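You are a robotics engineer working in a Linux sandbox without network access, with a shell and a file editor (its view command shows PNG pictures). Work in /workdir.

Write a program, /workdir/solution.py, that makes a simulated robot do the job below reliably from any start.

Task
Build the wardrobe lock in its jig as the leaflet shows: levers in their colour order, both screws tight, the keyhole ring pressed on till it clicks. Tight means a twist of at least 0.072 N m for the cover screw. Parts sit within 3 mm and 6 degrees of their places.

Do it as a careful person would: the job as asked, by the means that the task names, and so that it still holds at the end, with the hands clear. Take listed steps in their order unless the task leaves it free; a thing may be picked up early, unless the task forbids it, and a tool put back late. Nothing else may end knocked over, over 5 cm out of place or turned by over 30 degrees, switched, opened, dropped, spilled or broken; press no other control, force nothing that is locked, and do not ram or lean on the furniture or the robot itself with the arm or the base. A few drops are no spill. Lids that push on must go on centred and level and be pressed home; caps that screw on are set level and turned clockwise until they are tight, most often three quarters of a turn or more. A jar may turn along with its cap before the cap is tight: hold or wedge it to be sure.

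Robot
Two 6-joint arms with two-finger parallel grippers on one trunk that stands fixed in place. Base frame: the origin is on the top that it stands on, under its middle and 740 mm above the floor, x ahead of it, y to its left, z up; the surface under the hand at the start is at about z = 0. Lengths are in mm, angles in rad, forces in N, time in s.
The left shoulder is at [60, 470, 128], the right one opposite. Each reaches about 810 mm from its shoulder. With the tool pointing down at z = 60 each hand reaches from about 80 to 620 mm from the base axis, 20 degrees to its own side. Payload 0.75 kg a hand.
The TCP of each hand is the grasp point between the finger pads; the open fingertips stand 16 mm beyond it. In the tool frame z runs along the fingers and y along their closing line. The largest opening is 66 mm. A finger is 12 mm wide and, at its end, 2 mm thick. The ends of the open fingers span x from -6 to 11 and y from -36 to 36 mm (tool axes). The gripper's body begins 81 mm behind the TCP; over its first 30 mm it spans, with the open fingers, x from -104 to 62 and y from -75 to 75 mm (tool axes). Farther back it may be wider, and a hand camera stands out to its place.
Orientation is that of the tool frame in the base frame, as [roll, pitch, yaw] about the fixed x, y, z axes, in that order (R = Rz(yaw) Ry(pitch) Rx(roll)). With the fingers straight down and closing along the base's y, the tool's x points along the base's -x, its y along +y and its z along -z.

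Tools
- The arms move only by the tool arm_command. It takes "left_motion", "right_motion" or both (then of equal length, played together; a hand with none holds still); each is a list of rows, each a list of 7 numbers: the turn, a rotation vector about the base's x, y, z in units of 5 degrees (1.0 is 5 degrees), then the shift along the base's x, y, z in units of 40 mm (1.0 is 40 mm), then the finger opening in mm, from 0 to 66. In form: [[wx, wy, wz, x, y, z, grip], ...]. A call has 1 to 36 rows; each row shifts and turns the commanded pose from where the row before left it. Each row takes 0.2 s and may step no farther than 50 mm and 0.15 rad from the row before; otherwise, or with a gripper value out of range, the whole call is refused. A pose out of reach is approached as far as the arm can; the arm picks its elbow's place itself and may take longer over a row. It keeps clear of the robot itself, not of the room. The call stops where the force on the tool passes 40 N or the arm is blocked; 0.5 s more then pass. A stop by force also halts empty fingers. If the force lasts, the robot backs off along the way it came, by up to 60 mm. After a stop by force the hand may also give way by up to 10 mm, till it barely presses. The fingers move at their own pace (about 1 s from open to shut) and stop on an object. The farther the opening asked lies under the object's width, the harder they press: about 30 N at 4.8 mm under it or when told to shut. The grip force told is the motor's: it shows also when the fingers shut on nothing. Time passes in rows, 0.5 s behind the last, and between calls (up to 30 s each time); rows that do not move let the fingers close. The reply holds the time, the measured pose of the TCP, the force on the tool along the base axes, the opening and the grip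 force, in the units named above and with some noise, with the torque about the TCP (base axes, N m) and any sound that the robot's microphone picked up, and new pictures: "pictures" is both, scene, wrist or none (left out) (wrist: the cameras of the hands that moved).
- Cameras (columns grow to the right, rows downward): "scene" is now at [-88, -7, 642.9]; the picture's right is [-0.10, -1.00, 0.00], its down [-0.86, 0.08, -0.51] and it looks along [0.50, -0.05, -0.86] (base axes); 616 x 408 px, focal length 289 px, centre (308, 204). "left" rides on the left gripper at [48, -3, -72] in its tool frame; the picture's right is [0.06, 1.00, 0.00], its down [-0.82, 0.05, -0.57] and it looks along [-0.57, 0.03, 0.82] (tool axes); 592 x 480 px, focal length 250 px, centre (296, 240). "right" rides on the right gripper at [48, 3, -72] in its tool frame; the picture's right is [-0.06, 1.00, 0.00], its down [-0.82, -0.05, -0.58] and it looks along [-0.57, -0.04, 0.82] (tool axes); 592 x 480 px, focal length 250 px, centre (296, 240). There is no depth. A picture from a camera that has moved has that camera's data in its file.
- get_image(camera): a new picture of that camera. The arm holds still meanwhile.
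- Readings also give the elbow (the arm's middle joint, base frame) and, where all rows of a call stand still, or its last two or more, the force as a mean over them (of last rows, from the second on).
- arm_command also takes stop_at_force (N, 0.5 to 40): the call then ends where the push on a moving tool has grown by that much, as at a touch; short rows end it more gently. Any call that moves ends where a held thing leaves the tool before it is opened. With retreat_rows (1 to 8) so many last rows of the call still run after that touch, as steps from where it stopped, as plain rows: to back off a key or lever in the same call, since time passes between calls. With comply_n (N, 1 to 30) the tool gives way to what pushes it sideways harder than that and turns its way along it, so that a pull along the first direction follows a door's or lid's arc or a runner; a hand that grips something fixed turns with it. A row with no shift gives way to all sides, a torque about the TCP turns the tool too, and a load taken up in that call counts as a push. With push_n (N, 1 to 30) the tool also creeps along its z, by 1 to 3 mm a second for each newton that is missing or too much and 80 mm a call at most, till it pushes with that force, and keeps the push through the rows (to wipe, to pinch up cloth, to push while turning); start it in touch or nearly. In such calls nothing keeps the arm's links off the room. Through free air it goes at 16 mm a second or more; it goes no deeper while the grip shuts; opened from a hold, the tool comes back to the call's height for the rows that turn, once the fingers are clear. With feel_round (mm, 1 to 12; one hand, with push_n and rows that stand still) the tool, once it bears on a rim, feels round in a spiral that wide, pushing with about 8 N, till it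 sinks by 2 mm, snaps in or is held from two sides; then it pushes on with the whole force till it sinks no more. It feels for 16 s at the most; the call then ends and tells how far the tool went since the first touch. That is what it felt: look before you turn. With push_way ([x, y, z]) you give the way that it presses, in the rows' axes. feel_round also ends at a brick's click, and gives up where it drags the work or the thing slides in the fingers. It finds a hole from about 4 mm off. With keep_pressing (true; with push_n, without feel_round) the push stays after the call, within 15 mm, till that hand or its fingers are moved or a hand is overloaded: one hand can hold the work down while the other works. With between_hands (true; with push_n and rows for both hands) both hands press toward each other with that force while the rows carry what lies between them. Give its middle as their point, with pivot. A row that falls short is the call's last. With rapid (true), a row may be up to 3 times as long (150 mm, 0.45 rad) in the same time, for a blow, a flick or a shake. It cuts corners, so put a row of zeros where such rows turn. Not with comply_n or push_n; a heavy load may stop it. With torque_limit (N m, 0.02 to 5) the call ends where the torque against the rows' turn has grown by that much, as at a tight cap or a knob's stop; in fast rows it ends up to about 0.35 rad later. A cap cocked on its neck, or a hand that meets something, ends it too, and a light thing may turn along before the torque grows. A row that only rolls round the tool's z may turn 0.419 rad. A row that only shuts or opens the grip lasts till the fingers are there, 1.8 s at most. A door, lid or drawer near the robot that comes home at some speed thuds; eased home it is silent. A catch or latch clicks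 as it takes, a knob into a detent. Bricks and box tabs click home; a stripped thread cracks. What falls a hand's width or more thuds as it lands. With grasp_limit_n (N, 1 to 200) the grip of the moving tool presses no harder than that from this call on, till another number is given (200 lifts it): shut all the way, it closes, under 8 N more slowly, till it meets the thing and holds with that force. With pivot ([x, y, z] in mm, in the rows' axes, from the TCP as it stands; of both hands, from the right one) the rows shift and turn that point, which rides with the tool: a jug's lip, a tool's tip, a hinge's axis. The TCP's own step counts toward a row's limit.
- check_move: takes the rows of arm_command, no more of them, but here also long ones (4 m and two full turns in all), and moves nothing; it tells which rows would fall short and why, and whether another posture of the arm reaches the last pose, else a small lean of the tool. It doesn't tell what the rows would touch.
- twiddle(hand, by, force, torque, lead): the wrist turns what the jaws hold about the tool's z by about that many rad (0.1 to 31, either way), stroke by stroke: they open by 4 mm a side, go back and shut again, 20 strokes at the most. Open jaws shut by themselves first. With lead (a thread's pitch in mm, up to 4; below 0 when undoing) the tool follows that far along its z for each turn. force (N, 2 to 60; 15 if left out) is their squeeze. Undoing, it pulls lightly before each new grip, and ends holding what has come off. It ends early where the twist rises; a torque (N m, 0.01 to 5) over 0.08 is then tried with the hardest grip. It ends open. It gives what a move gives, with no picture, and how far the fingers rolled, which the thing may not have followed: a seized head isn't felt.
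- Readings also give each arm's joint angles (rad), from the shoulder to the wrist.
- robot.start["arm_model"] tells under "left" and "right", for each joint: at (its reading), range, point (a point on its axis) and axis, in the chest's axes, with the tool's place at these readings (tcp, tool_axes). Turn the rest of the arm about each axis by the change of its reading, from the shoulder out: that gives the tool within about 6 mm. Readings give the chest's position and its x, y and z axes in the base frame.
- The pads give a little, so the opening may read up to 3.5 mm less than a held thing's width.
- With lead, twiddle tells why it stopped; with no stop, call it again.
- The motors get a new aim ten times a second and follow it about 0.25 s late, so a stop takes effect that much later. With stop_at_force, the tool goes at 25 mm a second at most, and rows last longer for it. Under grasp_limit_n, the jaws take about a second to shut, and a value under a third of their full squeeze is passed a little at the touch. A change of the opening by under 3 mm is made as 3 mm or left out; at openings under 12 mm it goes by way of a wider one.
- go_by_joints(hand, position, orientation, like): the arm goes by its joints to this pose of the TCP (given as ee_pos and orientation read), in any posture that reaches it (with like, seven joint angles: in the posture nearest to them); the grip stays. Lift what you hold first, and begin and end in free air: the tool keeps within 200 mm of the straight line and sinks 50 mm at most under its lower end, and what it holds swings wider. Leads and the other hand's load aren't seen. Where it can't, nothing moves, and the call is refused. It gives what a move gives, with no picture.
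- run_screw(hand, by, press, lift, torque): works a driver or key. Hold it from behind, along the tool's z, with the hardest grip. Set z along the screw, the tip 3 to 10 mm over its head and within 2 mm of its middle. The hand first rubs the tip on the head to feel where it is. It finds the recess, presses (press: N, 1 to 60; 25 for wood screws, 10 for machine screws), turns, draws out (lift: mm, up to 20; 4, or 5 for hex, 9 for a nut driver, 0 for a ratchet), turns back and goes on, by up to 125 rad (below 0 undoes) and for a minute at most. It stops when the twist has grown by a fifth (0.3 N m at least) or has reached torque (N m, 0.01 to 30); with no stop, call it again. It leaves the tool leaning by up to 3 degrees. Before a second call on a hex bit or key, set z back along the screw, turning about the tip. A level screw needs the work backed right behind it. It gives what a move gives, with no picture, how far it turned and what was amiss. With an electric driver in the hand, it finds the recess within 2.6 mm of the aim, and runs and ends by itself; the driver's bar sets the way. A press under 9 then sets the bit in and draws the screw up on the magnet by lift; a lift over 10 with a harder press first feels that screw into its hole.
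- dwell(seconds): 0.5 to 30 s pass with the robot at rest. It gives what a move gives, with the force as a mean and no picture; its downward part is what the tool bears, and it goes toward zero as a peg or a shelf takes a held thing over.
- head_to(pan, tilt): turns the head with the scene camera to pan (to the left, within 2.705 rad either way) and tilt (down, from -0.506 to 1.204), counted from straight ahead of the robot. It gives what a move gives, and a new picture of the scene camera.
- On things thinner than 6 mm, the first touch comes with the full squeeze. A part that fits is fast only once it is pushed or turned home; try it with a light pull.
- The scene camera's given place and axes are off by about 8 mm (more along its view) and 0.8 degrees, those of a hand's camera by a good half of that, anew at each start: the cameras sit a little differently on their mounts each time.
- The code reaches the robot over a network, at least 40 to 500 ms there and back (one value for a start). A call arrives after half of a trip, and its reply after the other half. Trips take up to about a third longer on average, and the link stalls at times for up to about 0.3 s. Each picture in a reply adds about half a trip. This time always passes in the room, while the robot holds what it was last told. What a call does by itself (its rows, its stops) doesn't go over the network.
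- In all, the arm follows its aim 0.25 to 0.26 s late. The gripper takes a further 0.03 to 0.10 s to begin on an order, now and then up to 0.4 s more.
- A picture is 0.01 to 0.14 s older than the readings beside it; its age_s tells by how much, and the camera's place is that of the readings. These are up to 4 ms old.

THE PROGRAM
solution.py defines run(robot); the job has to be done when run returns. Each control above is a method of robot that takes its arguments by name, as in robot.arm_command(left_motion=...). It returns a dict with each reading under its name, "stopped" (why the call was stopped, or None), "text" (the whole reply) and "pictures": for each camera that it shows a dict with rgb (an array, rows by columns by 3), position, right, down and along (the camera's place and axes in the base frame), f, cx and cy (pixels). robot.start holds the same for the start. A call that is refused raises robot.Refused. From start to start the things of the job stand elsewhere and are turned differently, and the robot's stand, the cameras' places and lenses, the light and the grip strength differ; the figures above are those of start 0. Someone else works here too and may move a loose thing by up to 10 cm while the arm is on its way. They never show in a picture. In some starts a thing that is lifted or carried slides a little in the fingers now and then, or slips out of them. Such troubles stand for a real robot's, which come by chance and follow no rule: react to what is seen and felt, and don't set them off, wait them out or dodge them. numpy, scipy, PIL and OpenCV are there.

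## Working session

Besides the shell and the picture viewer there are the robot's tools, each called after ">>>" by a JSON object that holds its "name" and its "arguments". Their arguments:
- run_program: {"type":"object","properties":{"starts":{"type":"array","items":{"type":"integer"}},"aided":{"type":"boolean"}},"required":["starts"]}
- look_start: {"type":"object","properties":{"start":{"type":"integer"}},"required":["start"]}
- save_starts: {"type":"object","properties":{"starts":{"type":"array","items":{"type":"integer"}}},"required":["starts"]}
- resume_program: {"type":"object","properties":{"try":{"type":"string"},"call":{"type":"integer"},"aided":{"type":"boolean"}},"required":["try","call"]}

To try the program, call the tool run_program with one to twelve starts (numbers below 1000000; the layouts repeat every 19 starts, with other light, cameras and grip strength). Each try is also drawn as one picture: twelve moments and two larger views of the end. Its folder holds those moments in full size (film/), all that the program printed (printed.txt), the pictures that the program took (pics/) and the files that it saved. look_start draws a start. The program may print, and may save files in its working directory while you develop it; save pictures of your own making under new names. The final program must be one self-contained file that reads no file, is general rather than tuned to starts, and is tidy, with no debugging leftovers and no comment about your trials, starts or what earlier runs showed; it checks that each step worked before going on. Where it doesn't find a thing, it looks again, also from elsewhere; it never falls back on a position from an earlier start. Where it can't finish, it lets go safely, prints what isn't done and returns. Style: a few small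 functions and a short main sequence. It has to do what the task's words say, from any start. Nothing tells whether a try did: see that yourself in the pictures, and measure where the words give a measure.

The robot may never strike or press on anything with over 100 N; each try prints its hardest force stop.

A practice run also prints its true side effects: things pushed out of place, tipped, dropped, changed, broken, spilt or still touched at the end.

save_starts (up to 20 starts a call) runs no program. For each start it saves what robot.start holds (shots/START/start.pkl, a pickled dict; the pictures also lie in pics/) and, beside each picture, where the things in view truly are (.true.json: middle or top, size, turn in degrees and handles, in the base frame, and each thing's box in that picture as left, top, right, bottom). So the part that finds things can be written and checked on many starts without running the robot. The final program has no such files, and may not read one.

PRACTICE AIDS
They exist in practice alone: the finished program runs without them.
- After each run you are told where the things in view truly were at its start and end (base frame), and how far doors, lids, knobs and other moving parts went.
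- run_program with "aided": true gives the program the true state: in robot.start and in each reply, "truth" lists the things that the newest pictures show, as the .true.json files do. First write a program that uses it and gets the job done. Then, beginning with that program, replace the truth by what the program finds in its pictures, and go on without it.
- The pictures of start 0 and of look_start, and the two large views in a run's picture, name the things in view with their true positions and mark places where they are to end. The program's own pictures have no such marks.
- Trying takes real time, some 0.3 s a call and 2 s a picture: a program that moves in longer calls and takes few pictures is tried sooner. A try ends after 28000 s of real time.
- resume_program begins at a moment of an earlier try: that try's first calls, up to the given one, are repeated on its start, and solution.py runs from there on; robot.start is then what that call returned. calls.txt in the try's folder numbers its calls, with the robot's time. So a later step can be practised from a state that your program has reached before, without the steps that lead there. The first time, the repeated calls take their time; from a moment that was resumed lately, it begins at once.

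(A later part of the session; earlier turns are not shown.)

```bash
cd /workdir && ls && wc -l src/*.py && cat build.sh && cat src/00_head.py src/10_geometry.py src/20_shape.py src/22_loft.py
```

```text
arm0.py
arm1.py
base0.py
build.sh
dev.py
ds.py
dump.py
exp.py
exp0.py
fit_bolt.py
fit_case.py
fit_driver.py
fit_finger.py
fit_lever.py
fit_screw.py
gt.pkl
gt.py
hooks.py
kin0.py
last.sh
mont.py
pics
runs
shots
solution.py
src
start0
t.py
t2.py
tints.pkl
tplan.py
tscrew.py
up.py
v
   20 src/00_head.py
   47 src/10_geometry.py
  112 src/20_shape.py
   30 src/22_loft.py
   67 src/25_parts.py
   63 src/27_catalog.py
  165 src/30_view.py
   43 src/32_search.py
   56 src/35_fingers.py
   59 src/40_kin.py
  132 src/45_arm.py
  102 src/50_bench.py
  113 src/55_calibrate.py
  110 src/60_find.py
   65 src/65_plan.py
  125 src/70_handle.py
 1309 total
#!/bin/bash
# build.sh [extra files...]
cd /workdir; cat src/*.py "$@" > solution.py; python -c "import ast;ast.parse(open('/workdir/solution.py').read())"; wc -l solution.py
"""Builds the six-lever wardrobe lock in its jig.

Every part is found by fitting its edges to the hand cameras' pictures. The jig is the
world's reference: seeing it calibrates each arm, and every part is steered onto its
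seat by measuring the held part and the jig in the same picture.
Lengths are in mm. Poses are 4x4 matrices.
"""
from dataclasses import dataclass
from functools import cached_property
from types import SimpleNamespace

import cv2
import numpy as np
from scipy.interpolate import PchipInterpolator
from scipy.optimize import least_squares
from scipy.spatial.transform import Rotation

inv = np.linalg.inv
norm = np.linalg.norm
rad = np.radians


# ---------------------------------------------------------------- poses

def pose(p=(0, 0, 0), R=np.eye(3)):
    T = np.eye(4)
    T[:3, :3], T[:3, 3] = R, p
    return T


def shift(x=0.0, y=0.0, z=0.0):
    return pose((x, y, z))


def turn(axis, degrees):
    """Turn about 'x', 'y', 'z' or a unit vector."""
    axis = np.eye(3)["xyz".index(axis)] if isinstance(axis, str) else np.asarray(axis)
    return pose(R=cv2.Rodrigues(axis * rad(degrees))[0])


def from_twist(x):
    return pose(x[:3], cv2.Rodrigues(np.array(x[3:], float))[0])


def to_twist(T):
    return np.r_[T[:3, 3], Rotation.from_matrix(T[:3, :3]).as_rotvec()]


def apply(T, points):
    return np.asarray(points, float) @ T[:3, :3].T + T[:3, 3]


def unit(v):
    return v / np.maximum(norm(v, axis=-1, keepdims=True), 1e-9)


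def yaw_of(T):
    return np.degrees(np.arctan2(T[1, 0], T[0, 0]))


def tilt_of(T):
    return np.degrees(np.arccos(np.clip(T[2, 2], -1, 1)))


def spread(xy, z, tilt, yaw):
    """Standard deviations of a pose, from mm and degrees."""
    return np.array([xy, xy, z, rad(tilt), rad(tilt), rad(yaw)])


# ---------------------------------------------------------------- shapes

def arc(x, y, r, a0=0, a1=360):
    a = rad(np.linspace(a0, a1, int(abs(a1 - a0) / 22.5) + 1))
    return [(x + r * c, y + r * s) for c, s in zip(np.cos(a), np.sin(a))]


def box(x0, x1, y0, y1, r=0):
    if not r:
        return [(x0, y0), (x1, y0), (x1, y1), (x0, y1)]
    return (arc(x1 - r, y0 + r, r, -90, 0) + arc(x1 - r, y1 - r, r, 0, 90)
            + arc(x0 + r, y1 - r, r, 90, 180) + arc(x0 + r, y0 + r, r, 180, 270))


def loop(outline, z):
    return [(x, y, z) for x, y in list(outline) + [outline[0]]]


def sample_line(line, step):
    """Points along a polyline, with their tangents."""
    line = np.array(line, float)
    legs = np.diff(line, axis=0)
    ends = np.cumsum(norm(legs, axis=1))
    count = max(1, int(ends[-1] / step + 0.37))
    at = (np.arange(count) + 0.47) * ends[-1] / count
    leg = np.searchsorted(ends, at)
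    along = unit(legs)[leg]
    return line[leg + 1] - along * (ends[leg] - at)[:, None], along


class Shape:
    """A rigid thing's edges, and its solid as a height field to tell what it hides.

    slabs: (z0, z1, outline, *holes). lathes: (x, y, bore, [(radius, z), ...]) from the foot
    up. lines: further edges as polylines. Foot edges are left out unless feet is set.
    """
    CELL = 0.25

    def __init__(self, slabs=(), lathes=(), lines=(), step=1.5, feet=True):
        self.slabs, self.lathes, self.step = slabs, lathes, step
        lines = list(lines)
        for z0, z1, *outlines in slabs:
            lines += [loop(o, z) for o in outlines for z in ((z0, z1) if feet else (z1,))]
        samples = [sample_line(line, step) for line in lines]
        for x, y, bore, profile in lathes:
            for r, z in [profile[0], profile[-1]] + [(bore, profile[-1][1])] * bool(bore):
                a = np.linspace(0, 2 * np.pi, int(r * 3.1) + 6, endpoint=False)
                c, s, o = np.cos(a), np.sin(a), np.zeros_like(a)
                samples.append((np.c_[x + r * c, y + r * s, z + o], np.c_[-s, c, o]))
        self.points, self.tangents = (np.vstack(part) for part in zip(*samples))

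    def edges(self, eye):
        """Edge points and tangents seen from eye, with the outlines of the round parts."""
        samples = [(self.points, self.tangents)]
        for x, y, _, profile in self.lathes:
            to_eye = eye[:2] - (x, y)
            for (r0, z0), (r1, z1) in zip(profile, profile[1:]):
                if z1 - z0 < 1.4:
                    continue
                cosine = (r0 + (r1 - r0) * (eye[2] - z0) / (z1 - z0)) / max(norm(to_eye), 1e-6)
                for side in (-1, 1) if abs(cosine) < 0.9 else ():
                    a = np.arctan2(to_eye[1], to_eye[0]) + side * np.arccos(cosine)
                    ends = [(x + r * np.cos(a), y + r * np.sin(a), z) for r, z in ((r0, z0), (r1, z1))]
                    samples.append(sample_line(ends, min(self.step, 1.5)))
        return (np.vstack(part) for part in zip(*samples))

    @cached_property
    def solid(self):
        corners = [self.points] + [[(x + k * r, y + k * r, z) for r, z in profile for k in (-1, 1)]
                                   for x, y, _, profile in self.lathes]
        low, high = np.vstack(corners).min(0) - 1, np.vstack(corners).max(0) + 1
        size = ((high - low)[1::-1] / self.CELL).astype(int) + 2
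        top, bottom = np.full(size, -1e3, "f4"), np.full(size, 1e3, "f4")
        slabs = list(self.slabs)
        for x, y, bore, profile in self.lathes:
            for (r0, z0), (r1, z1) in zip(profile, profile[1:]):
                slabs.append((z0, z1, arc(x, y, min(r0, r1)), *[arc(x, y, bore)] * bool(bore)))
        for z0, z1, *outlines in slabs:
            mask = np.zeros(size, "u1")
            cv2.fillPoly(mask, [np.int32(np.round((np.array(o) - low[:2]) / self.CELL)) for o in outlines], 1)
            mask = (cv2.erode(mask, np.ones((3, 3))) > 0) & (z1 > z0)
            top[mask], bottom[mask] = np.maximum(top[mask], z1), np.minimum(bottom[mask], z0)
        return low, high, top, bottom

    @cached_property
    def roof(self):
        return cv2.dilate(self.solid[2], cv2.getStructuringElement(cv2.MORPH_ELLIPSE, (9, 9)))

    def depth(self, points):
        """How far the deepest of the points (in this shape's frame) lies under the solid's top."""
        cell = ((points[:, :2] - self.solid[0][:2]) / self.CELL + 0.5).astype(int)
        inside = ((cell >= 0) & (cell < self.roof.shape[::-1])).all(1)
        return np.max(self.roof[cell[inside, 1], cell[inside, 0]] - points[inside, 2], initial=-1e3)

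    def hides(self, points, eye):
        """Which of the points (in this shape's frame) the solid hides from eye."""
        low, high, top, bottom = self.solid
        ray = eye - points
        ray[np.abs(ray) < 1e-9] = 1e-9
        a, b = (low - points) / ray, (high - points) / ray
        near = np.minimum(a, b).max(1).clip(0, 1)
        far = np.maximum(a, b).min(1).clip(0, 1)
        hidden = np.zeros(len(points), bool)
        crossing = far > near
        t = near[crossing, None] + (far - near)[crossing, None] * np.linspace(0.02, 1, 40) ** 1.5
        p = points[crossing, None] + ray[crossing, None] * t[..., None]
        cell = ((p[..., :2] - low[:2]) / self.CELL + 0.5).astype(int)
        i, j = cell[..., 1], cell[..., 0]
        hidden[crossing] = ((p[..., 2] < top[i, j] - 0.1) & (p[..., 2] > bottom[i, j] + 0.1)).any(1)
        return hidden


class Loft(Shape):
    """A smooth body along z. Each section is z, radius and how far its flanks and corners bulge.

    Its edges are its outline and the sections listed in seams.
    """

    def __init__(self, sections, seams):
        a = np.linspace(0, 2 * np.pi, 49)
        knots = np.r_[0, np.cumsum(norm(np.diff(sections, axis=0), axis=1))]

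        def rings(at):
            z, r, bulge = PchipInterpolator(knots, sections)(at).T[..., None]
            r = r * (1 + bulge * (np.sin(2 * a) ** 2 + np.sin(a) ** 2))
            return np.dstack([r * np.cos(a), r * np.sin(a), z + 0 * a])
        super().__init__(lathes=[(0, 0, 0, [(r, z) for z, r, _ in sections])])
        self.skin = rings(np.linspace(0, knots[-1], int(knots[-1] / 2)))
        self.normals = unit(np.cross(*np.gradient(self.skin, axis=(1, 0))))
        self.seams = [sample_line(ring, self.step) for ring in rings(knots[seams])]

    def edges(self, eye):
        facing = (self.normals * (eye - self.skin)).sum(2)
        samples, skin = list(self.seams), np.dstack([self.skin, self.normals, facing])
        for a, b in ((skin[:, :-1], skin[:, 1:]), (skin[:-1], skin[1:])):
            crossing = a[..., 6] * b[..., 6] < 0
            a, b = a[crossing], b[crossing]
            outline = a + (b - a) * a[:, 6:] / (a - b)[:, 6:]
            samples.append((outline[:, :3], unit(np.cross(outline[:, 3:6], eye - outline[:, :3]))))
        return (np.vstack(part) for part in zip(*samples))
```

```bash
cd /workdir && cat src/25_parts.py src/27_catalog.py src/30_view.py
```

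```text
# ---------------------------------------------------------------- the parts
# The lock's frame has its origin under the middle of the case and x toward the levers' pivot.

PIVOT, KEY, GUIDE, BOSSES = (32, 10), (0, -16.5), (-31, -6.3), [(-41, -18), (41, -18)]
FLOOR, RIM, LEAF = 3.0, 21.0, 2.4


def pin(x, y, r, tip, z0, z1, taper=3.0):
    return x, y, 0, [(r, z0), (r, z1 - taper), (tip, z1)]


def uprights(outline, z0, z1):
    return [[(x, y, z0), (x, y, z1)] for x, y in outline]


def jig_shape():
    pins = [(36, 33.3), (-36, 33.3), (36, -33.3), (-36, -33.3), (-56.4, -13.95), (56.4, -12.1)]
    mark = [(-88.9, 9.95), (-67.7, 0.45), (-67.7, 19.45)]
    return Shape([(-10.5, -0.8, box(-89.8, 89.8, -51.3, 51.3))], [pin(x, y, 3.8, 2.15, 0, 9.7, 8.3) for x, y in pins],
                 [loop(mark, 0.25), loop(arc(-78, -40, 7.7), 0.9), loop(arc(78, 40, 7.7), 0.9)], 2.5, False)


def case_shape():
    inner = [(-49, 26), (49, 26), (49, -26), (-49, -26), (-49, -0.3)]
    wall = ([(-52, -0.3)] + arc(-48.7, -25.7, 3.3, 180, 270) + arc(48.7, -25.7, 3.3, -90, 0)
            + arc(48.7, 25.7, 3.3, 0, 90) + arc(-48.7, 25.7, 3.3, 90, 180)
            + [(-52, 20.6), (-49, 20.6)] + inner)
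    posts = [pin(*PIVOT, 2.9, 2.1, FLOOR, 29), pin(*KEY, 2.9, 2.1, FLOOR, 17.5), pin(*GUIDE, 2.4, 1.5, FLOOR, 17.5)]
    bosses = [(x, y, 2.1, [(5.1, FLOOR), (5.1, RIM)]) for x, y in BOSSES]
    lines = [loop(box(-52, 52, -29, 29, 3.3), 0.6), [(x, y, FLOOR) for x, y in inner]]
    return Shape([(0, RIM, wall)], posts + bosses, lines, 2, False)


def bolt_shape():
    plate = [(-26.8, -10), (6.5, -10), (6.5, -5), (15.8, -5), (15.8, -10), (55, -10), (55, 10), (-26.8, 10)]
    head, stump = box(-55, -26.8, -9.8, 9.8), box(-0.4, 2.7, -0.5, 2.5)
    return Shape([(0, 2, plate, box(38, 47.7, -3.15, 3.15)), (0, 15.7, head), (2, 17, stump)],
                 lines=uprights(head, 0, 15.7) + uprights(stump, 2, 17))


def lever_shape(belly):
    """A lever with its origin in the pivot hole. Its belly and its gate go with its colour."""
    gate = belly - 15.6
    outline = (arc(0, 0, 9, -85, 85) + [(-21.6, 11)] + arc(-52, 8, 3, 90, 180) + arc(-52, -8, 3, 180, 270)
               + [(-45, -11), (-37, -belly), (-27, -belly), (-17.5, -10.2)])
    window = [(-46.7, -3.75), (-36.8, -3.75), (-36.8, gate - 1), (-32.8, gate - 1), (-32.8, -5), (-25.9, -5),
              (-25.9, 6.3), (-32.8, 6.3), (-32.8, gate + 1), (-36.8, gate + 1), (-36.8, 4.65), (-46.7, 4.65)]
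    return Shape([(0, LEAF, outline, window, arc(0, 0, 3.3))], (), [[(-20.9, -10, LEAF), (-20.9, 10, LEAF)]], 1.2, False)


def cover_shape():
    holes = [arc(*PIVOT, 3.3), arc(*KEY, 6.25)] + [arc(x, y, 2.5) for x, y in BOSSES]
    return Shape([(0, 2, box(-52, 52, -29, 29, 3.4), *holes)], feet=False)


JIG, CASE, BOLT, COVER = jig_shape(), case_shape(), bolt_shape(), cover_shape()
BARREL = Shape(lathes=[(0, 0, 3.05, [(5.9, 0), (5.9, 26.7), (5.1, 28)])], lines=[loop(arc(0, 0, 5.9), 26.7)])
SLEEVE = Shape(lathes=[(0, 0, 2.6, [(5.35, 0), (5.35, 17)])])
RING = Shape(lathes=[(0, 0, 6.1, [(10.9, 0), (10.9, 6.8), (9.9, 8)])], lines=[loop(arc(0, 0, 10.9), 6.8), loop(arc(0, 0, 6.1), 0)])
SCREW = Shape(lathes=[(0, 0, 0, [(1.4, 0), (2.05, 0.6), (2.05, 9.6), (4.15, 9.6), (4.15, 12.8), (3.1, 14)])],
              lines=[loop(arc(0, 0, 4.15), z) for z in (9.6, 12.8)], step=1)
SCREWDRIVER = Loft([(0, 0.7, 0), (5, 2.75, 0), (14, 2.75, 0), (99.9, 2.75, 0)]
                   + [(z, r, 0.08) for z, r in ((100.4, 7.4), (103.4, 11.55), (108.4, 12.4), (115, 11.6), (124.7, 11.75),
                                                (142, 14.3), (165, 15.1), (186.5, 15.3), (196, 14), (201.5, 9.1), (204, 1))],
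                   seams=[2, 8, 11])


@dataclass(eq=False)
class Part:
    """What the program knows of a part. Points are in the part's own frame."""
    name: str
    shape: Shape
    seat: np.ndarray  # its pose in the lock
    entry: float  # how far above its seat it first meets the lock
    keys: list  # the points that have to be lined up
    grip: tuple  # the point between the pads
    depth: float  # how far the fingertips reach past that point
    width: float
    paint: tuple  # its tint against that of wood
    patch: list  # points that show the paint
    size: tuple  # the length and breadth of the painted patch
    levels: tuple  # heights at which it may rest
    rests: tuple = (np.eye(4),)  # the ways it may lie
    leans: tuple = ()  # further tilts that it may have
    round: bool = False
    play: float = 0.4  # how well it has to be lined up
    plain: float = 0.58  # the least belief in a fit that shows the part plainly

    @property
    def middle(self):
        return np.mean(self.patch, 0)


STEEL, BRASS = (-0.35, -0.07, 0.25), (0.33, 0.35, 0.3)
LEVERS = [("red", 16, (0.35, -0.75, -0.17)), ("white", 13, (-0.34, -0.08, 0.55)), ("blue", 18, (-0.91, -0.19, -0.1)),
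          ("purple", 14, (-0.54, -0.76, -0.05)), ("green", 17, (-0.39, 0.58, -0.15)), ("black", 15, (-0.34, -0.13, -0.4))]


def dots(xs, ys, z):
    return [(x, y, z) for x in xs for y in ys]


def list_parts():
    """The parts in the leaflet's order."""
    propped = [turn("x", a) @ turn("y", b) for a in (-7, 0, 7) for b in (-7, 0, 7)]
    rolled = [turn("x", a) for a in (-45, -33, -20, 0, 20, 33, 45)]
    parts = [
        Part("case", CASE, np.eye(4), 9.7, dots((-25, 25), [0], 0), (0, 0, 15), 6, 58,
             STEEL, dots(range(-30, 31, 15), (-9, 0, 14), FLOOR), (104, 58), (0, 10), leans=propped, play=0.8),
        Part("bolt", BOLT, shift(-11, 10, FLOOR), 26, [(-41, 0, 0), (15, 0, 0)], (-50, 0, 10), 4, 19.6,
             STEEL, dots((-15, 10, 22, 32), (-2, 6), 2) + dots((-48, -36), (-5, 5), 15.7), (110, 20), (0, 12, 22), leans=propped),
        Part("key barrel", BARREL, shift(*KEY, FLOOR), 14.5, [(0, 0, 0)], (0, 0, 22), 4.5, 12,
             BRASS, loop(arc(0, 0, 4.2), 28), (12, 12), (0, 10), round=True, plain=0.48),
        Part("guide sleeve", SLEEVE, shift(*GUIDE, FLOOR), 14.5, [(0, 0, 0)], (0, 0, 13.5), 3.5, 10.7,
             (-0.26, -0.07, -0.5), loop(arc(0, 0, 4), 17), (11, 11), (0, 10), round=True)]
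    for i, (colour, belly, paint) in enumerate(LEVERS):
        z = FLOOR + LEAF * (i + 1)
        parts.append(Part(colour + " lever", lever_shape(belly), shift(*PIVOT, z), 29 - z, [(0, 0, 0)], (-5, 0, 1.2), 3, 19,
                          paint, dots([-51], (-6, 0, 6), 2) + dots((-44, -36, -28), (-8, 8.3), 2), (34, 24), (0, 12, 22), leans=rolled))
    parts.append(Part("cover", COVER, shift(z=RIM), 10, [(*KEY, 0), (*PIVOT, 0)], (0, 0, 1), 3, 58,
                      STEEL, dots((-40, -20, 0, 20, 42), (-5, 3, 20), 2), (104, 58), (0, 12, 22), leans=propped))
    for side, boss in zip(("first", "second"), BOSSES):
        parts.append(Part(side + " screw", SCREW, shift(*boss, RIM - 2), 4, [(0, 0, 0)], (0, 0, 11.5), 2.5, 8.6,
                          (-0.27, -0.03, 0.1), [(0, 0, z) for z in (3, 5, 7, 10, 11, 12)], (14, 7), (0, 10),
                          rests=[shift(z=1.9) @ turn("y", 75)], round=True, plain=0.45))
    parts.append(Part("keyhole ring", RING, shift(*KEY, RIM + 2), 8, [(0, 0, 0)], (0, 0, 4.5), 3, 22,
                      BRASS, loop(arc(0, 0, 8), 8), (22, 22), (0, 10), round=True, plain=0.52))
    return parts


# ---------------------------------------------------------------- pictures and edge fits

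class View:
    """A picture with the pose of its camera and a mask of the pixels that the fingers leave free."""

    def __init__(self, picture, camera=None):
        self.rgb, self.f = picture["rgb"], picture["f"]
        self.centre = np.array([picture["cx"], picture["cy"]]) - 0.5
        axes = np.array([picture["right"], picture["down"], picture["along"]]).T
        self.camera = pose(picture["position"], axes) if camera is None else camera
        self.free = np.ones(self.rgb.shape[:2], "u1")
        image = cv2.GaussianBlur(self.rgb.astype("f4"), (0, 0), 0.7)
        self.level = np.median(image[:200:3, ::3])
        self.log = np.log(image + 0.5 * self.level + 2)
        grain = norm(np.diff(self.log[:200:2], axis=1), axis=2)
        self.faint = max(0.03, 3.5 * np.median(grain))
        self.fields = {}

    @property
    def eye(self):
        return self.camera[:3, 3]

    @cached_property
    def tint(self):
        """Each pixel's warmth (red over blue), greenness and brightness, as logarithms."""
        r, g, b = np.moveaxis(np.log(cv2.GaussianBlur(self.rgb.astype("f4"), (0, 0), 0.8) + 0.06 * self.level + 1), 2, 0)
        return np.dstack([r - b, 2 * g - r - b, (r + g + b) / 3]).astype("f4")

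    @cached_property
    def contrast(self):
        """The tint less that of the bare wood nearby."""
        warmth, green, _ = np.moveaxis(self.tint, 2, 0)
        wood = ((warmth - 0.12) / 0.2).clip(0, 1) ** 2 * (np.abs(green - 0.08) < 0.11) * self.free
        sums = np.dstack([self.tint * wood[..., None], wood]).astype("f4")
        sums = cv2.blur(sums, (51, 51)) + 0.15 * sums.mean((0, 1)) + 1e-6
        return self.tint - sums[..., :3] / sums[..., 3:]

    @cached_property
    def specks(self):
        """How much each pixel looks like a small grey thing: colder than wood, with edges that run every way."""
        def blur(image, by):
            return cv2.GaussianBlur(image.astype("f4"), (0, 0), by)
        slope = np.dstack(np.gradient(self.tint[..., 2]))
        dx, dy = np.moveaxis(slope / (norm(slope, axis=2, keepdims=True) + 0.06), 2, 0)
        xx, yy, xy = blur(dx * dx, 3.5), blur(dy * dy, 3.5), blur(dx * dy, 3.5)
        grey = (blur(self.contrast[..., 0], 1.5) / -0.2).clip(0, 1)
        return blur(grey, 2) * (xx + yy - np.hypot(xx - yy, 2 * xy)) * cv2.erode(self.free, np.ones((9, 9)))

    def likeness(self, paint, points):
        """How well the picture has the paint's contrast at the points, from 0 to 1."""
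        pixels, hue = self.project(points), np.array(paint[:2])
        contrast = self.sample(self.contrast, pixels)
        if norm(hue) > 0.45:  # a strong colour may be stronger still
            contrast[..., :2] /= np.maximum(1, contrast[..., :2] @ hue / (hue @ hue))[..., None]
        off = (contrast - paint) / np.r_[0.06 + 0.33 * np.abs(hue), 0.38]
        return np.exp(-0.5 * (off ** 2).sum(-1)) * self.sample(self.free, pixels, cv2.INTER_NEAREST)

    def project(self, points):
        p = apply(inv(self.camera), points)
        return self.f * p[..., :2] / np.maximum(p[..., 2:], 1) + self.centre

    def on_plane(self, pixel, z):
        ray = self.camera[:3, :3] @ np.r_[(pixel - self.centre) / self.f, 1]
        return self.eye + ray * (z - self.eye[2]) / min(ray[2], -0.05)

    def sample(self, image, pixels, how=cv2.INTER_LINEAR):
        return cv2.remap(image, pixels.astype("f4"), None, how)

    def sees(self, points):
        pixels = self.project(points).reshape(1, -1, 2)
        inside = ((pixels > 3) & (pixels < np.array(self.free.shape[::-1]) - 4)).all(2)
        return (inside & (self.sample(self.free, pixels, cv2.INTER_NEAREST) > 0))[0]

    def edge_field(self, slack):
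        """For eight directions: how sure it is that such an edge passes near each pixel."""
        if slack not in self.fields:
            dx, dy = (cv2.Sobel(self.log, cv2.CV_32F, 1 - k, k) / 8 for k in (0, 1))
            xx, yy, xy = (dx * dx).sum(2), (dy * dy).sum(2), (dx * dy).sum(2)
            power, way = xx + yy, 0.5 * np.arctan2(2 * xy, xx - yy)
            ridge = power > 0.4 * cv2.dilate(power, np.ones((3, 3)))
            strength = ridge * power / (power + (1.5 * self.faint) ** 2)
            near = cv2.getStructuringElement(cv2.MORPH_ELLIPSE, (2 * int(slack) + 1,) * 2)
            layers = []
            for k in range(8):
                layer = cv2.dilate(strength * np.cos(way - k * np.pi / 8).astype("f4") ** 8, near)
                layer = cv2.GaussianBlur(layer, (0, 0), 0.5 * slack)
                layer -= 0.5 * cv2.blur(layer, (25, 25))
                layer[self.free == 0] = layer[:, [0, -1]] = layer[[0, -1]] = 0.2
                layers.append(layer)
            self.fields[slack] = np.array(layers)
        return self.fields[slack]

    def find_edges(self, pixels, normals, reach):
        """Offset of the likeliest edge along each normal, and its strength from 0 to 1."""
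        s = np.arange(-np.ceil(2 * reach) - 1, np.ceil(2 * reach) + 1.1, 0.5)
        line = pixels[:, None] + normals[:, None] * s[:, None]
        across = normals[:, None, ::-1] * (1, -1)
        profile = sum(self.sample(self.log, line + k * across) for k in (-1, 0, 1)) / 3
        slope = norm(profile[:, 2:] - profile[:, :-2], axis=2)
        before, here, after = slope[:, :-2], slope[:, 1:-1], slope[:, 2:]
        strength = (here >= before) * (here > after) * here ** 2 / (here ** 2 + self.faint ** 2)
        liking = strength * here ** 0.3 * np.exp(-0.5 * (s[2:-2] / reach) ** 2)
        best = np.arange(len(pixels)), liking.argmax(1)
        bend = np.minimum(before[best] + after[best] - 2 * here[best], -1e-6)
        offset = s[2:-2][best[1]] + np.clip(0.25 * (before[best] - after[best]) / bend, -0.3, 0.3)
        return offset, strength[best]


def visible_edges(view, shape, T, others=(), cropped=True):
    """The shape's edge points and tangents that the view shows, in the shape's frame."""
    eye = apply(inv(T), view.eye)
    points, tangents = shape.edges(eye)
    keep = norm(np.cross(tangents, unit(points - eye)), axis=1) > 0.25
    if cropped:
        keep &= view.sees(apply(T, points))
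    for other, place in [(shape, T), *others]:
        if keep.any():
            keep[keep] = ~other.hides(apply(inv(place) @ T, points[keep]), apply(inv(place), view.eye))
    return points[keep], tangents[keep]


def edge_terms(view, points, tangents, T, reach):
    """Pixel offsets to the edges found, their strengths, and their slopes to a twist of T."""
    seen = inv(view.camera) @ T
    p = apply(seen, points)
    pixels = view.f * p[:, :2] / p[:, 2:] + view.centre
    t = tangents @ seen[:3, :3].T
    normals = unit(t[:, :2] - p[:, :2] / p[:, 2:] * t[:, 2:])[:, ::-1] * (1, -1)
    offset, strength = view.find_edges(pixels, normals, reach)
    slope = np.c_[normals, -(normals * p[:, :2]).sum(1) / p[:, 2]] * view.f / p[:, 2:] @ seen[:3, :3]
    return offset, strength, np.c_[slope, np.cross(points, slope)]


class Fit:
    """A fitted pose T, with the share of its edges that were found (score), their number and
    the information matrix about a twist of T."""

    def __init__(self, T, score=0.0, count=0, information=np.zeros((6, 6))):
        self.T, self.score, self.count, self.information = T, score, count, information
        self.merit = score * count / (count + 10)


def fit_edges(views, shape, T, sigma, others=(), reaches=(4, 3, 2, 1.5, 1, 1, 0.7, 0.7), about=None):
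    """Fit the shape's pose from the guess T, which is good to sigma in the frame about."""
    frame = np.eye(4) if about is None else inv(T) @ about
    R, lever = frame[:3, :3], np.cross(np.eye(3), frame[:3, 3])
    to_frame = np.block([[R.T, -R.T @ lever], [np.zeros((3, 3)), R.T]]) / np.array(sigma)[:, None]
    prior, guess = to_frame.T @ to_frame, T
    for i, reach in enumerate(reaches):
        if i % 3 == 0:
            shown = [(view, *visible_edges(view, shape, T, others)) for view in views]
        terms = [edge_terms(*seen, T, reach) for seen in shown if len(seen[1])]
        if not terms:
            return Fit(guess)
        offset, strength, slope = (np.concatenate(part) for part in zip(*terms))
        step, away = np.zeros(6), to_twist(inv(guess) @ T)
        for _ in range(3):
            weight = strength / (1 + ((offset - slope @ step) / (0.6 * reach)) ** 2) ** 2 / max(1, reach) ** 2
            information = slope.T * weight @ slope
            step = np.linalg.solve(information + prior, slope.T @ (weight * offset) - prior @ away)
        T = T @ from_twist(step)
    score = np.mean(strength * np.exp(-0.5 * ((offset - slope @ step) / 0.7) ** 2))
    return Fit(T, score, len(offset), information)
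```

```bash
cd /workdir && cat src/32_search.py src/35_fingers.py src/40_kin.py src/45_arm.py
```

```text
def search_edges(view, shape, guesses, offsets, others=(), slack=1.5, keep=3):
    """The poses, among the guesses shifted by the offsets, whose edges match the picture best."""
    field, found = view.edge_field(slack), []
    moves = offsets @ view.camera[:3, :3]
    for T in guesses:
        points, tangents = visible_edges(view, shape, T, others, cropped=False)
        thin = slice(None, None, len(points) // 120 + 1)
        seen = inv(view.camera) @ T
        p, t = apply(seen, points[thin]), tangents[thin] @ seen[:3, :3].T
        if len(p) < 6 or p[:, 2].min() < 20:
            continue
        way = t[:, :2] - p[:, :2] / p[:, 2:] * t[:, 2:]
        layer = np.round(np.arctan2(way[:, 0], -way[:, 1]) * 8 / np.pi).astype(int) % 8
        p = (p + moves[:, None]).astype("f4")
        pixels = (view.f * p[..., :2] / p[..., 2:] + view.centre + 0.5).astype(int)
        u, v = (pixels[..., k].clip(0, field.shape[2 - k] - 1) for k in (0, 1))
        score = field[layer, v, u].mean(1)
        for _ in range(keep):
            best = score.argmax()
            found.append((score[best], pose(offsets[best]) @ T))
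            score[norm(offsets - offsets[best], axis=1) < 2 * slack * p[0, 0, 2] / view.f + 1] = -1
    return [T for _, T in sorted(found, key=lambda hit: -hit[0])[:keep]]


def lattice(span, step, heights=(0,)):
    """Offsets within a level disc, at each of the heights."""
    line = np.arange(-(span // step), span // step + 0.5) * step
    grid = np.stack(np.meshgrid(line, line, heights), -1).reshape(-1, 3)
    return grid[norm(grid[:, :2], axis=1) <= span + step / 2]


def locate(views, shape, guesses, span, sigma, others=(), heights=(0,), keep=3):
    """Search round the guesses in the first view, then fit the best matches to all. Returns the best fit."""
    view = views[0]
    per_pixel = apply(inv(view.camera), guesses[0][:3, 3])[2] / view.f
    step = max(1.5 * per_pixel, span / 25)
    slack = min(4, max(1.5, round(step / max(per_pixel, 0.1))))
    matches = search_edges(view, shape, guesses, lattice(span, step, heights), others, slack, keep)
    reaches = (slack + len(views), slack + len(views) - 1, 2, 1.5, 1, 1, 0.7, 0.7)
    fits = [fit_edges(views, shape, T, sigma, others, reaches, pose(apply(T, shape.points.mean(0)))) for T in matches]
    return max(fits, key=lambda fit: fit.merit, default=Fit(guesses[0]))


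# ---------------------------------------------------------------- the fingers

# Sections through a finger in the tool's frame: z, x from, x to, y from, y to (y from its pad).
FINGER = np.array([(16, -1.6, 8.2, 0, 1.69), (-30, -18.65, 17.35, 4.77, 21.8),
                   (-46, -25.5, 27, 6.4, 25), (-60, -31.5, 23.5, 8, 24)])


def finger_corners(width):
    """Corners of the sections, by finger and section."""
    corners = np.array([[(x, y + width / 2, z) for x in (x0, x1) for y in (y0, y1)] for z, x0, x1, y0, y1 in FINGER])
    return np.array([corners, corners * (1, -1, 1)])


def finger_outline(width):
    """Points and tangents of the fingers' outline, as a shape gives them."""
    lines = []
    for tip, root in finger_corners(width)[:, :2]:
        lines += [[tip[0] + (tip[0] - root[0]) * k for k in (-0.04, -1.3)], [root[3], tip[3] + (root[3] - tip[3]) * 0.04]]
    ends = [sample_line(tip[[2, 0]] + (tip[[0, 2]] - tip[[2, 0]]) * 0.15, 0.9) for tip in finger_corners(width)[:, 0]]
    return (np.vstack(part) for part in zip(*[sample_line(line, 2) for line in lines], *ends))


def find_mount(picture, mount, width):
    """Correct the camera's pose in the tool's frame by the fingers' outline in its picture."""
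    view = View(picture, mount)
    points, tangents = finger_outline(width)
    grey = np.log(cv2.GaussianBlur(view.rgb.astype("f4").mean(2), (0, 0), 1.5) + 0.3 * view.level)
    dx, dy = cv2.Sobel(grey, cv2.CV_32F, 1, 0), cv2.Sobel(grey, cv2.CV_32F, 0, 1)
    pixels = view.project(points)
    normals = unit(view.project(points + tangents) - pixels)[:, ::-1] * (1, -1)
    middles = view.project(finger_corners(width)[:, :2].mean((1, 2)))[(points[:, 1] < 0).astype(int)]
    normals *= np.sign(((pixels - middles) * normals).sum(1))[:, None]
    moves = lattice(14, 1, np.arange(-14, 15))
    pixels = view.project(points[::2] + moves[:, None])
    brighter = view.sample(dx, pixels) * normals[::2, 0] + view.sample(dy, pixels) * normals[::2, 1]
    T = pose(moves[np.tanh(brighter).mean(1).argmax()])
    outline = SimpleNamespace(edges=lambda eye: (points, tangents), hides=lambda p, eye: np.zeros(len(p), bool))
    fit = fit_edges([view], outline, T, spread(4, 4, 0.4, 0.4), reaches=(4, 3, 2, 2, 1.5, 1, 1, 0.8, 0.8))
    return inv(fit.T) @ mount, fit.score


def mask_fingers(view, tool, width):
    for finger in apply(tool, finger_corners(width)):
        for piece in zip(finger, finger[1:]):
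            cv2.fillConvexPoly(view.free, cv2.convexHull(np.int32(view.project(np.vstack(piece)).round())), 0)
    view.free = cv2.erode(view.free, np.ones((7, 7)))


def finger_points(width):
    """Points all through the lowest 28 mm of both fingers."""
    z, a, b = (v.reshape(-1, 1) for v in np.meshgrid([0, 2, 4, 7, 10, 14, 20, 28], np.linspace(0, 1, 7), [0, 0.5, 1]))
    z, x0, x1, y0, y1 = (FINGER[0] + (FINGER[1] - FINGER[0]) * z / 46).T
    points = np.c_[x0 + (x1 - x0) * a[:, 0], width / 2 + y0 + (y1 - y0) * b[:, 0], z]
    return np.vstack([points, points * (1, -1, 1)])


# ---------------------------------------------------------------- kinematics

TIP = np.array([3.3, 0.0, 16.0])
DOWN = turn("y", 180)


def spin_z(a):
    c, s = np.cos(a), np.sin(a)
    return np.array([[c, -s, 0], [s, c, 0], [0, 0, 1]])


def spin_y(a):
    c, s = np.cos(a), np.sin(a)
    return np.array([[c, 0, s], [0, 1, 0], [-s, 0, c]])


class Chain:
    """An arm's six joints: waist, shoulder, elbow and a spherical wrist."""

    def __init__(self, start, hand):
        model = start["arm_model"][hand]
        points = np.array(model["point"]) + start["chest position"]
        self.shoulder, elbow, wrist = points[1], points[3], points[5]
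        self.sense = np.sign(model["axis"][0][2])
        self.upper, self.fore = norm(elbow - self.shoulder), norm(wrist - elbow)
        self.hand = norm(np.array(model["tcp"]) + start["chest position"] - wrist)
        upper = elbow - self.shoulder
        out = np.cross(model["axis"][1], (0, 0, 1))
        self.crank = np.arctan2(upper @ out, upper[2]) - model["at"][1]

    def frames(self, q):
        """The joints' places and axes, and the tool's pose."""
        s = self.sense
        waist = spin_z(s * q[0])
        elbow = self.shoulder + waist @ spin_y(q[1] + self.crank)[:, 2] * self.upper
        fore = waist @ spin_y(q[1] + q[2])
        wrist = elbow + fore[:, 2] * self.fore
        rolled = fore @ spin_z(s * q[3])
        R = rolled @ spin_y(q[4]) @ spin_z(s * q[5])
        places = np.array([self.shoulder, self.shoulder, elbow, wrist, wrist, wrist])
        axes = np.array([(0, 0, s), waist[:, 1], waist[:, 1], s * fore[:, 2], rolled[:, 1], s * R[:, 2]])
        return places, axes, pose(wrist + R[:, 2] * self.hand, R)

    def tool(self, q):
        return self.frames(q)[2]

    def joints(self, T, roll=0.0):
        """The elbow-up joint angles for a tool pose, with the last one nearest to roll."""
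        d = T[:3, 3] - T[:3, 2] * self.hand - self.shoulder
        bearing, reach, a, b = np.arctan2(d[1], d[0]), norm(d), self.upper, self.fore
        bend = np.arccos(np.clip((reach ** 2 - a ** 2 - b ** 2) / (2 * a * b), -1, 1))
        lean = np.arctan2(norm(d[:2]), d[2]) - np.arctan2(b * np.sin(bend), a + b * np.cos(bend))
        W = (spin_z(bearing) @ spin_y(lean + bend)).T @ T[:3, :3]
        s = self.sense
        last = s * np.arctan2(W[2, 1], -W[2, 0])
        return np.array([s * bearing, lean - self.crank, bend + self.crank, s * np.arctan2(W[1, 2], W[0, 2]),
                         np.arccos(np.clip(W[2, 2], -1, 1)), roll + (last - roll + np.pi) % (2 * np.pi) - np.pi])


# ---------------------------------------------------------------- the arms

LOW = np.array([-0.9, -0.3, 0.5, -1.4, 0.3, -2.93])
HIGH = np.array([2.3, 1.12, 2.9, 1.4, 2.05, 2.93])
WIND_UP = np.array([0.012, 0, 0, 0.015, 0, 0.015])  # loads the joints that hardly turn on the way down
SLACK = np.array([0.005, 0.028, 0.018, 0.008, 0.011, 0.008])  # what friction swallows when a joint turns back
OPEN = 66


def within_reach(q):
    return bool((q > LOW).all() and (q < HIGH).all())


def raised(T, z):
    return shift(z=z) @ T


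class Arm:
    """One arm. Joint angles are as the motors read them; poses are true ones, once calibrated."""

    def __init__(self, robot, hand):
        self.robot, self.hand, self.reply = robot, hand, robot.start
        self.chain, self.offsets, self.opening = Chain(robot.start, hand), np.zeros(6), OPEN
        self.aim, self.picture = self.read, robot.start["pictures"][hand]
        self.mount = inv(self.tool) @ View(self.picture).camera
        self.home = self.joints(shift(380, -420 * self.chain.sense, 230) @ DOWN)

    @property
    def read(self):
        R = Rotation.from_euler("xyz", self.reply[self.hand + "_orientation"]).as_matrix()
        return self.chain.joints(pose(self.reply[self.hand + "_ee_pos"], R))

    @property
    def tool(self):
        return self.tool_at(self.read)

    @property
    def width(self):
        return self.reply[self.hand + "_width"]

    def tool_at(self, q):
        return self.chain.tool(q + self.offsets)

    def joints(self, T):
        return self.chain.joints(T) - self.offsets

    def rows(self, q, count=None):
        """Rows that take the aim to the joint angles q."""
        def steps(n):
            poses = [self.chain.tool(between) for between in np.linspace(self.aim, q, n + 1)]
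            return np.array([np.r_[to_twist(b @ inv(a))[3:] / rad(5), (b - a)[:3, 3] / 40]
                             for a, b in zip(poses, poses[1:])])
        longest = norm(steps(6).reshape(6, 2, 3), axis=2).max(0)
        rows = steps(max(count or 1, int(6 * (longest / (1.55, 0.9)).max()) + 1))
        self.aim = np.array(q)
        return [[*row, self.opening] for row in rows.tolist()]

    def rest(self, count=1):
        return [[0.0] * 6 + [self.opening]] * count

    def send(self, rows, **options):
        """Play the rows. False if they were cut short; the aim is then where the arm stands."""
        for first in range(0, len(rows), 36):
            self.reply = self.robot.arm_command(**{self.hand + "_motion": rows[first:first + 36]}, **options)
            if self.reply["stopped"] or "out of reach" in self.reply["text"]:
                self.aim = self.read
                return False
        return True

    def use(self, tool, **options):
        """Call one of the robot's own routines, which leave the aim where the arm stands."""
        self.reply = getattr(self.robot, tool)(hand=self.hand, **options)
        self.aim = self.read
        return self.reply

    def grip(self, opening):
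        self.opening = float(np.clip(opening, 0, OPEN))
        self.send(self.rest(2))

    def look(self):
        self.picture = self.robot.get_image(camera=self.hand)["pictures"][self.hand]
        return self.view()

    def view(self):
        view = View(self.picture, self.tool @ self.mount)
        mask_fingers(view, self.tool, self.width)
        return view

    def descent(self, T, rise):
        """Rows that come down on T from above, with every joint loaded the way it will go on."""
        top, middle, end = (self.joints(raised(T, z)) for z in (rise, 0.55 * rise, 0))
        wound = top + WIND_UP * np.where(middle > end - 1e-6, 1, -1)
        return self.rows(wound, 2) + self.rest() + self.rows(middle, 2) + self.rows(end, 4)

    def settle(self, T, points=(TIP,), tolerance=0.5, rise=32):
        """Come down on T again and again until the points (in the tool's frame) are on their places."""
        for attempt in range(10):
            if not self.send(self.descent(T, rise)):
                return False
            miss = apply(self.tool, points) - apply(T, points)
            if norm(miss[:, :2], axis=1).max() < tolerance * (1 + 0.1 * attempt) and -2 < miss[0, 2] < 4:
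                break
            self.aim += (self.read - self.aim) * max(1 / (attempt + 1.4), 0.35)
        note('  settle', attempt + 1, miss[0])  #D
        return True

    def lower(self, T, overrun=8):
        """Go straight down to T, pressing lightly if need be. Returns the height that is left."""
        below = 0
        rows = self.rows(self.joints(T), int((self.tool[2, 3] - T[2, 3]) / 4) + 1)
        while self.send(rows) and below < overrun and (left := self.tool[2, 3] - T[2, 3]) > 0.8:
            below += np.clip(left, 1.5, 4)
            rows = self.rows(self.joints(raised(T, -below)))
        return self.tool[2, 3] - T[2, 3]

    def slack(self, share):
        """The lead of the aim that takes up so much of the joints' friction on the way up."""
        way = np.tanh((self.joints(raised(self.tool, 10)) - self.read) / 0.003)
        return share * SLACK * way + (1 - way ** 2) * (self.aim - self.read)

    def rest_on_friction(self):
        """Stop pulling downward, so that a jolt does not let the hand sink."""
        self.send(self.rows(self.read + self.slack(0.5)))

    def lift(self, height=32):
        """Go straight up, taking up the joints' slack first."""
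        tool, lead, rows = self.tool, self.slack(1), []
        for z in np.linspace(0, height, 5):
            rows += self.rows(np.clip(self.joints(raised(tool, z)) + lead, LOW - 0.1, HIGH + 0.08))
        return self.send(rows)
```

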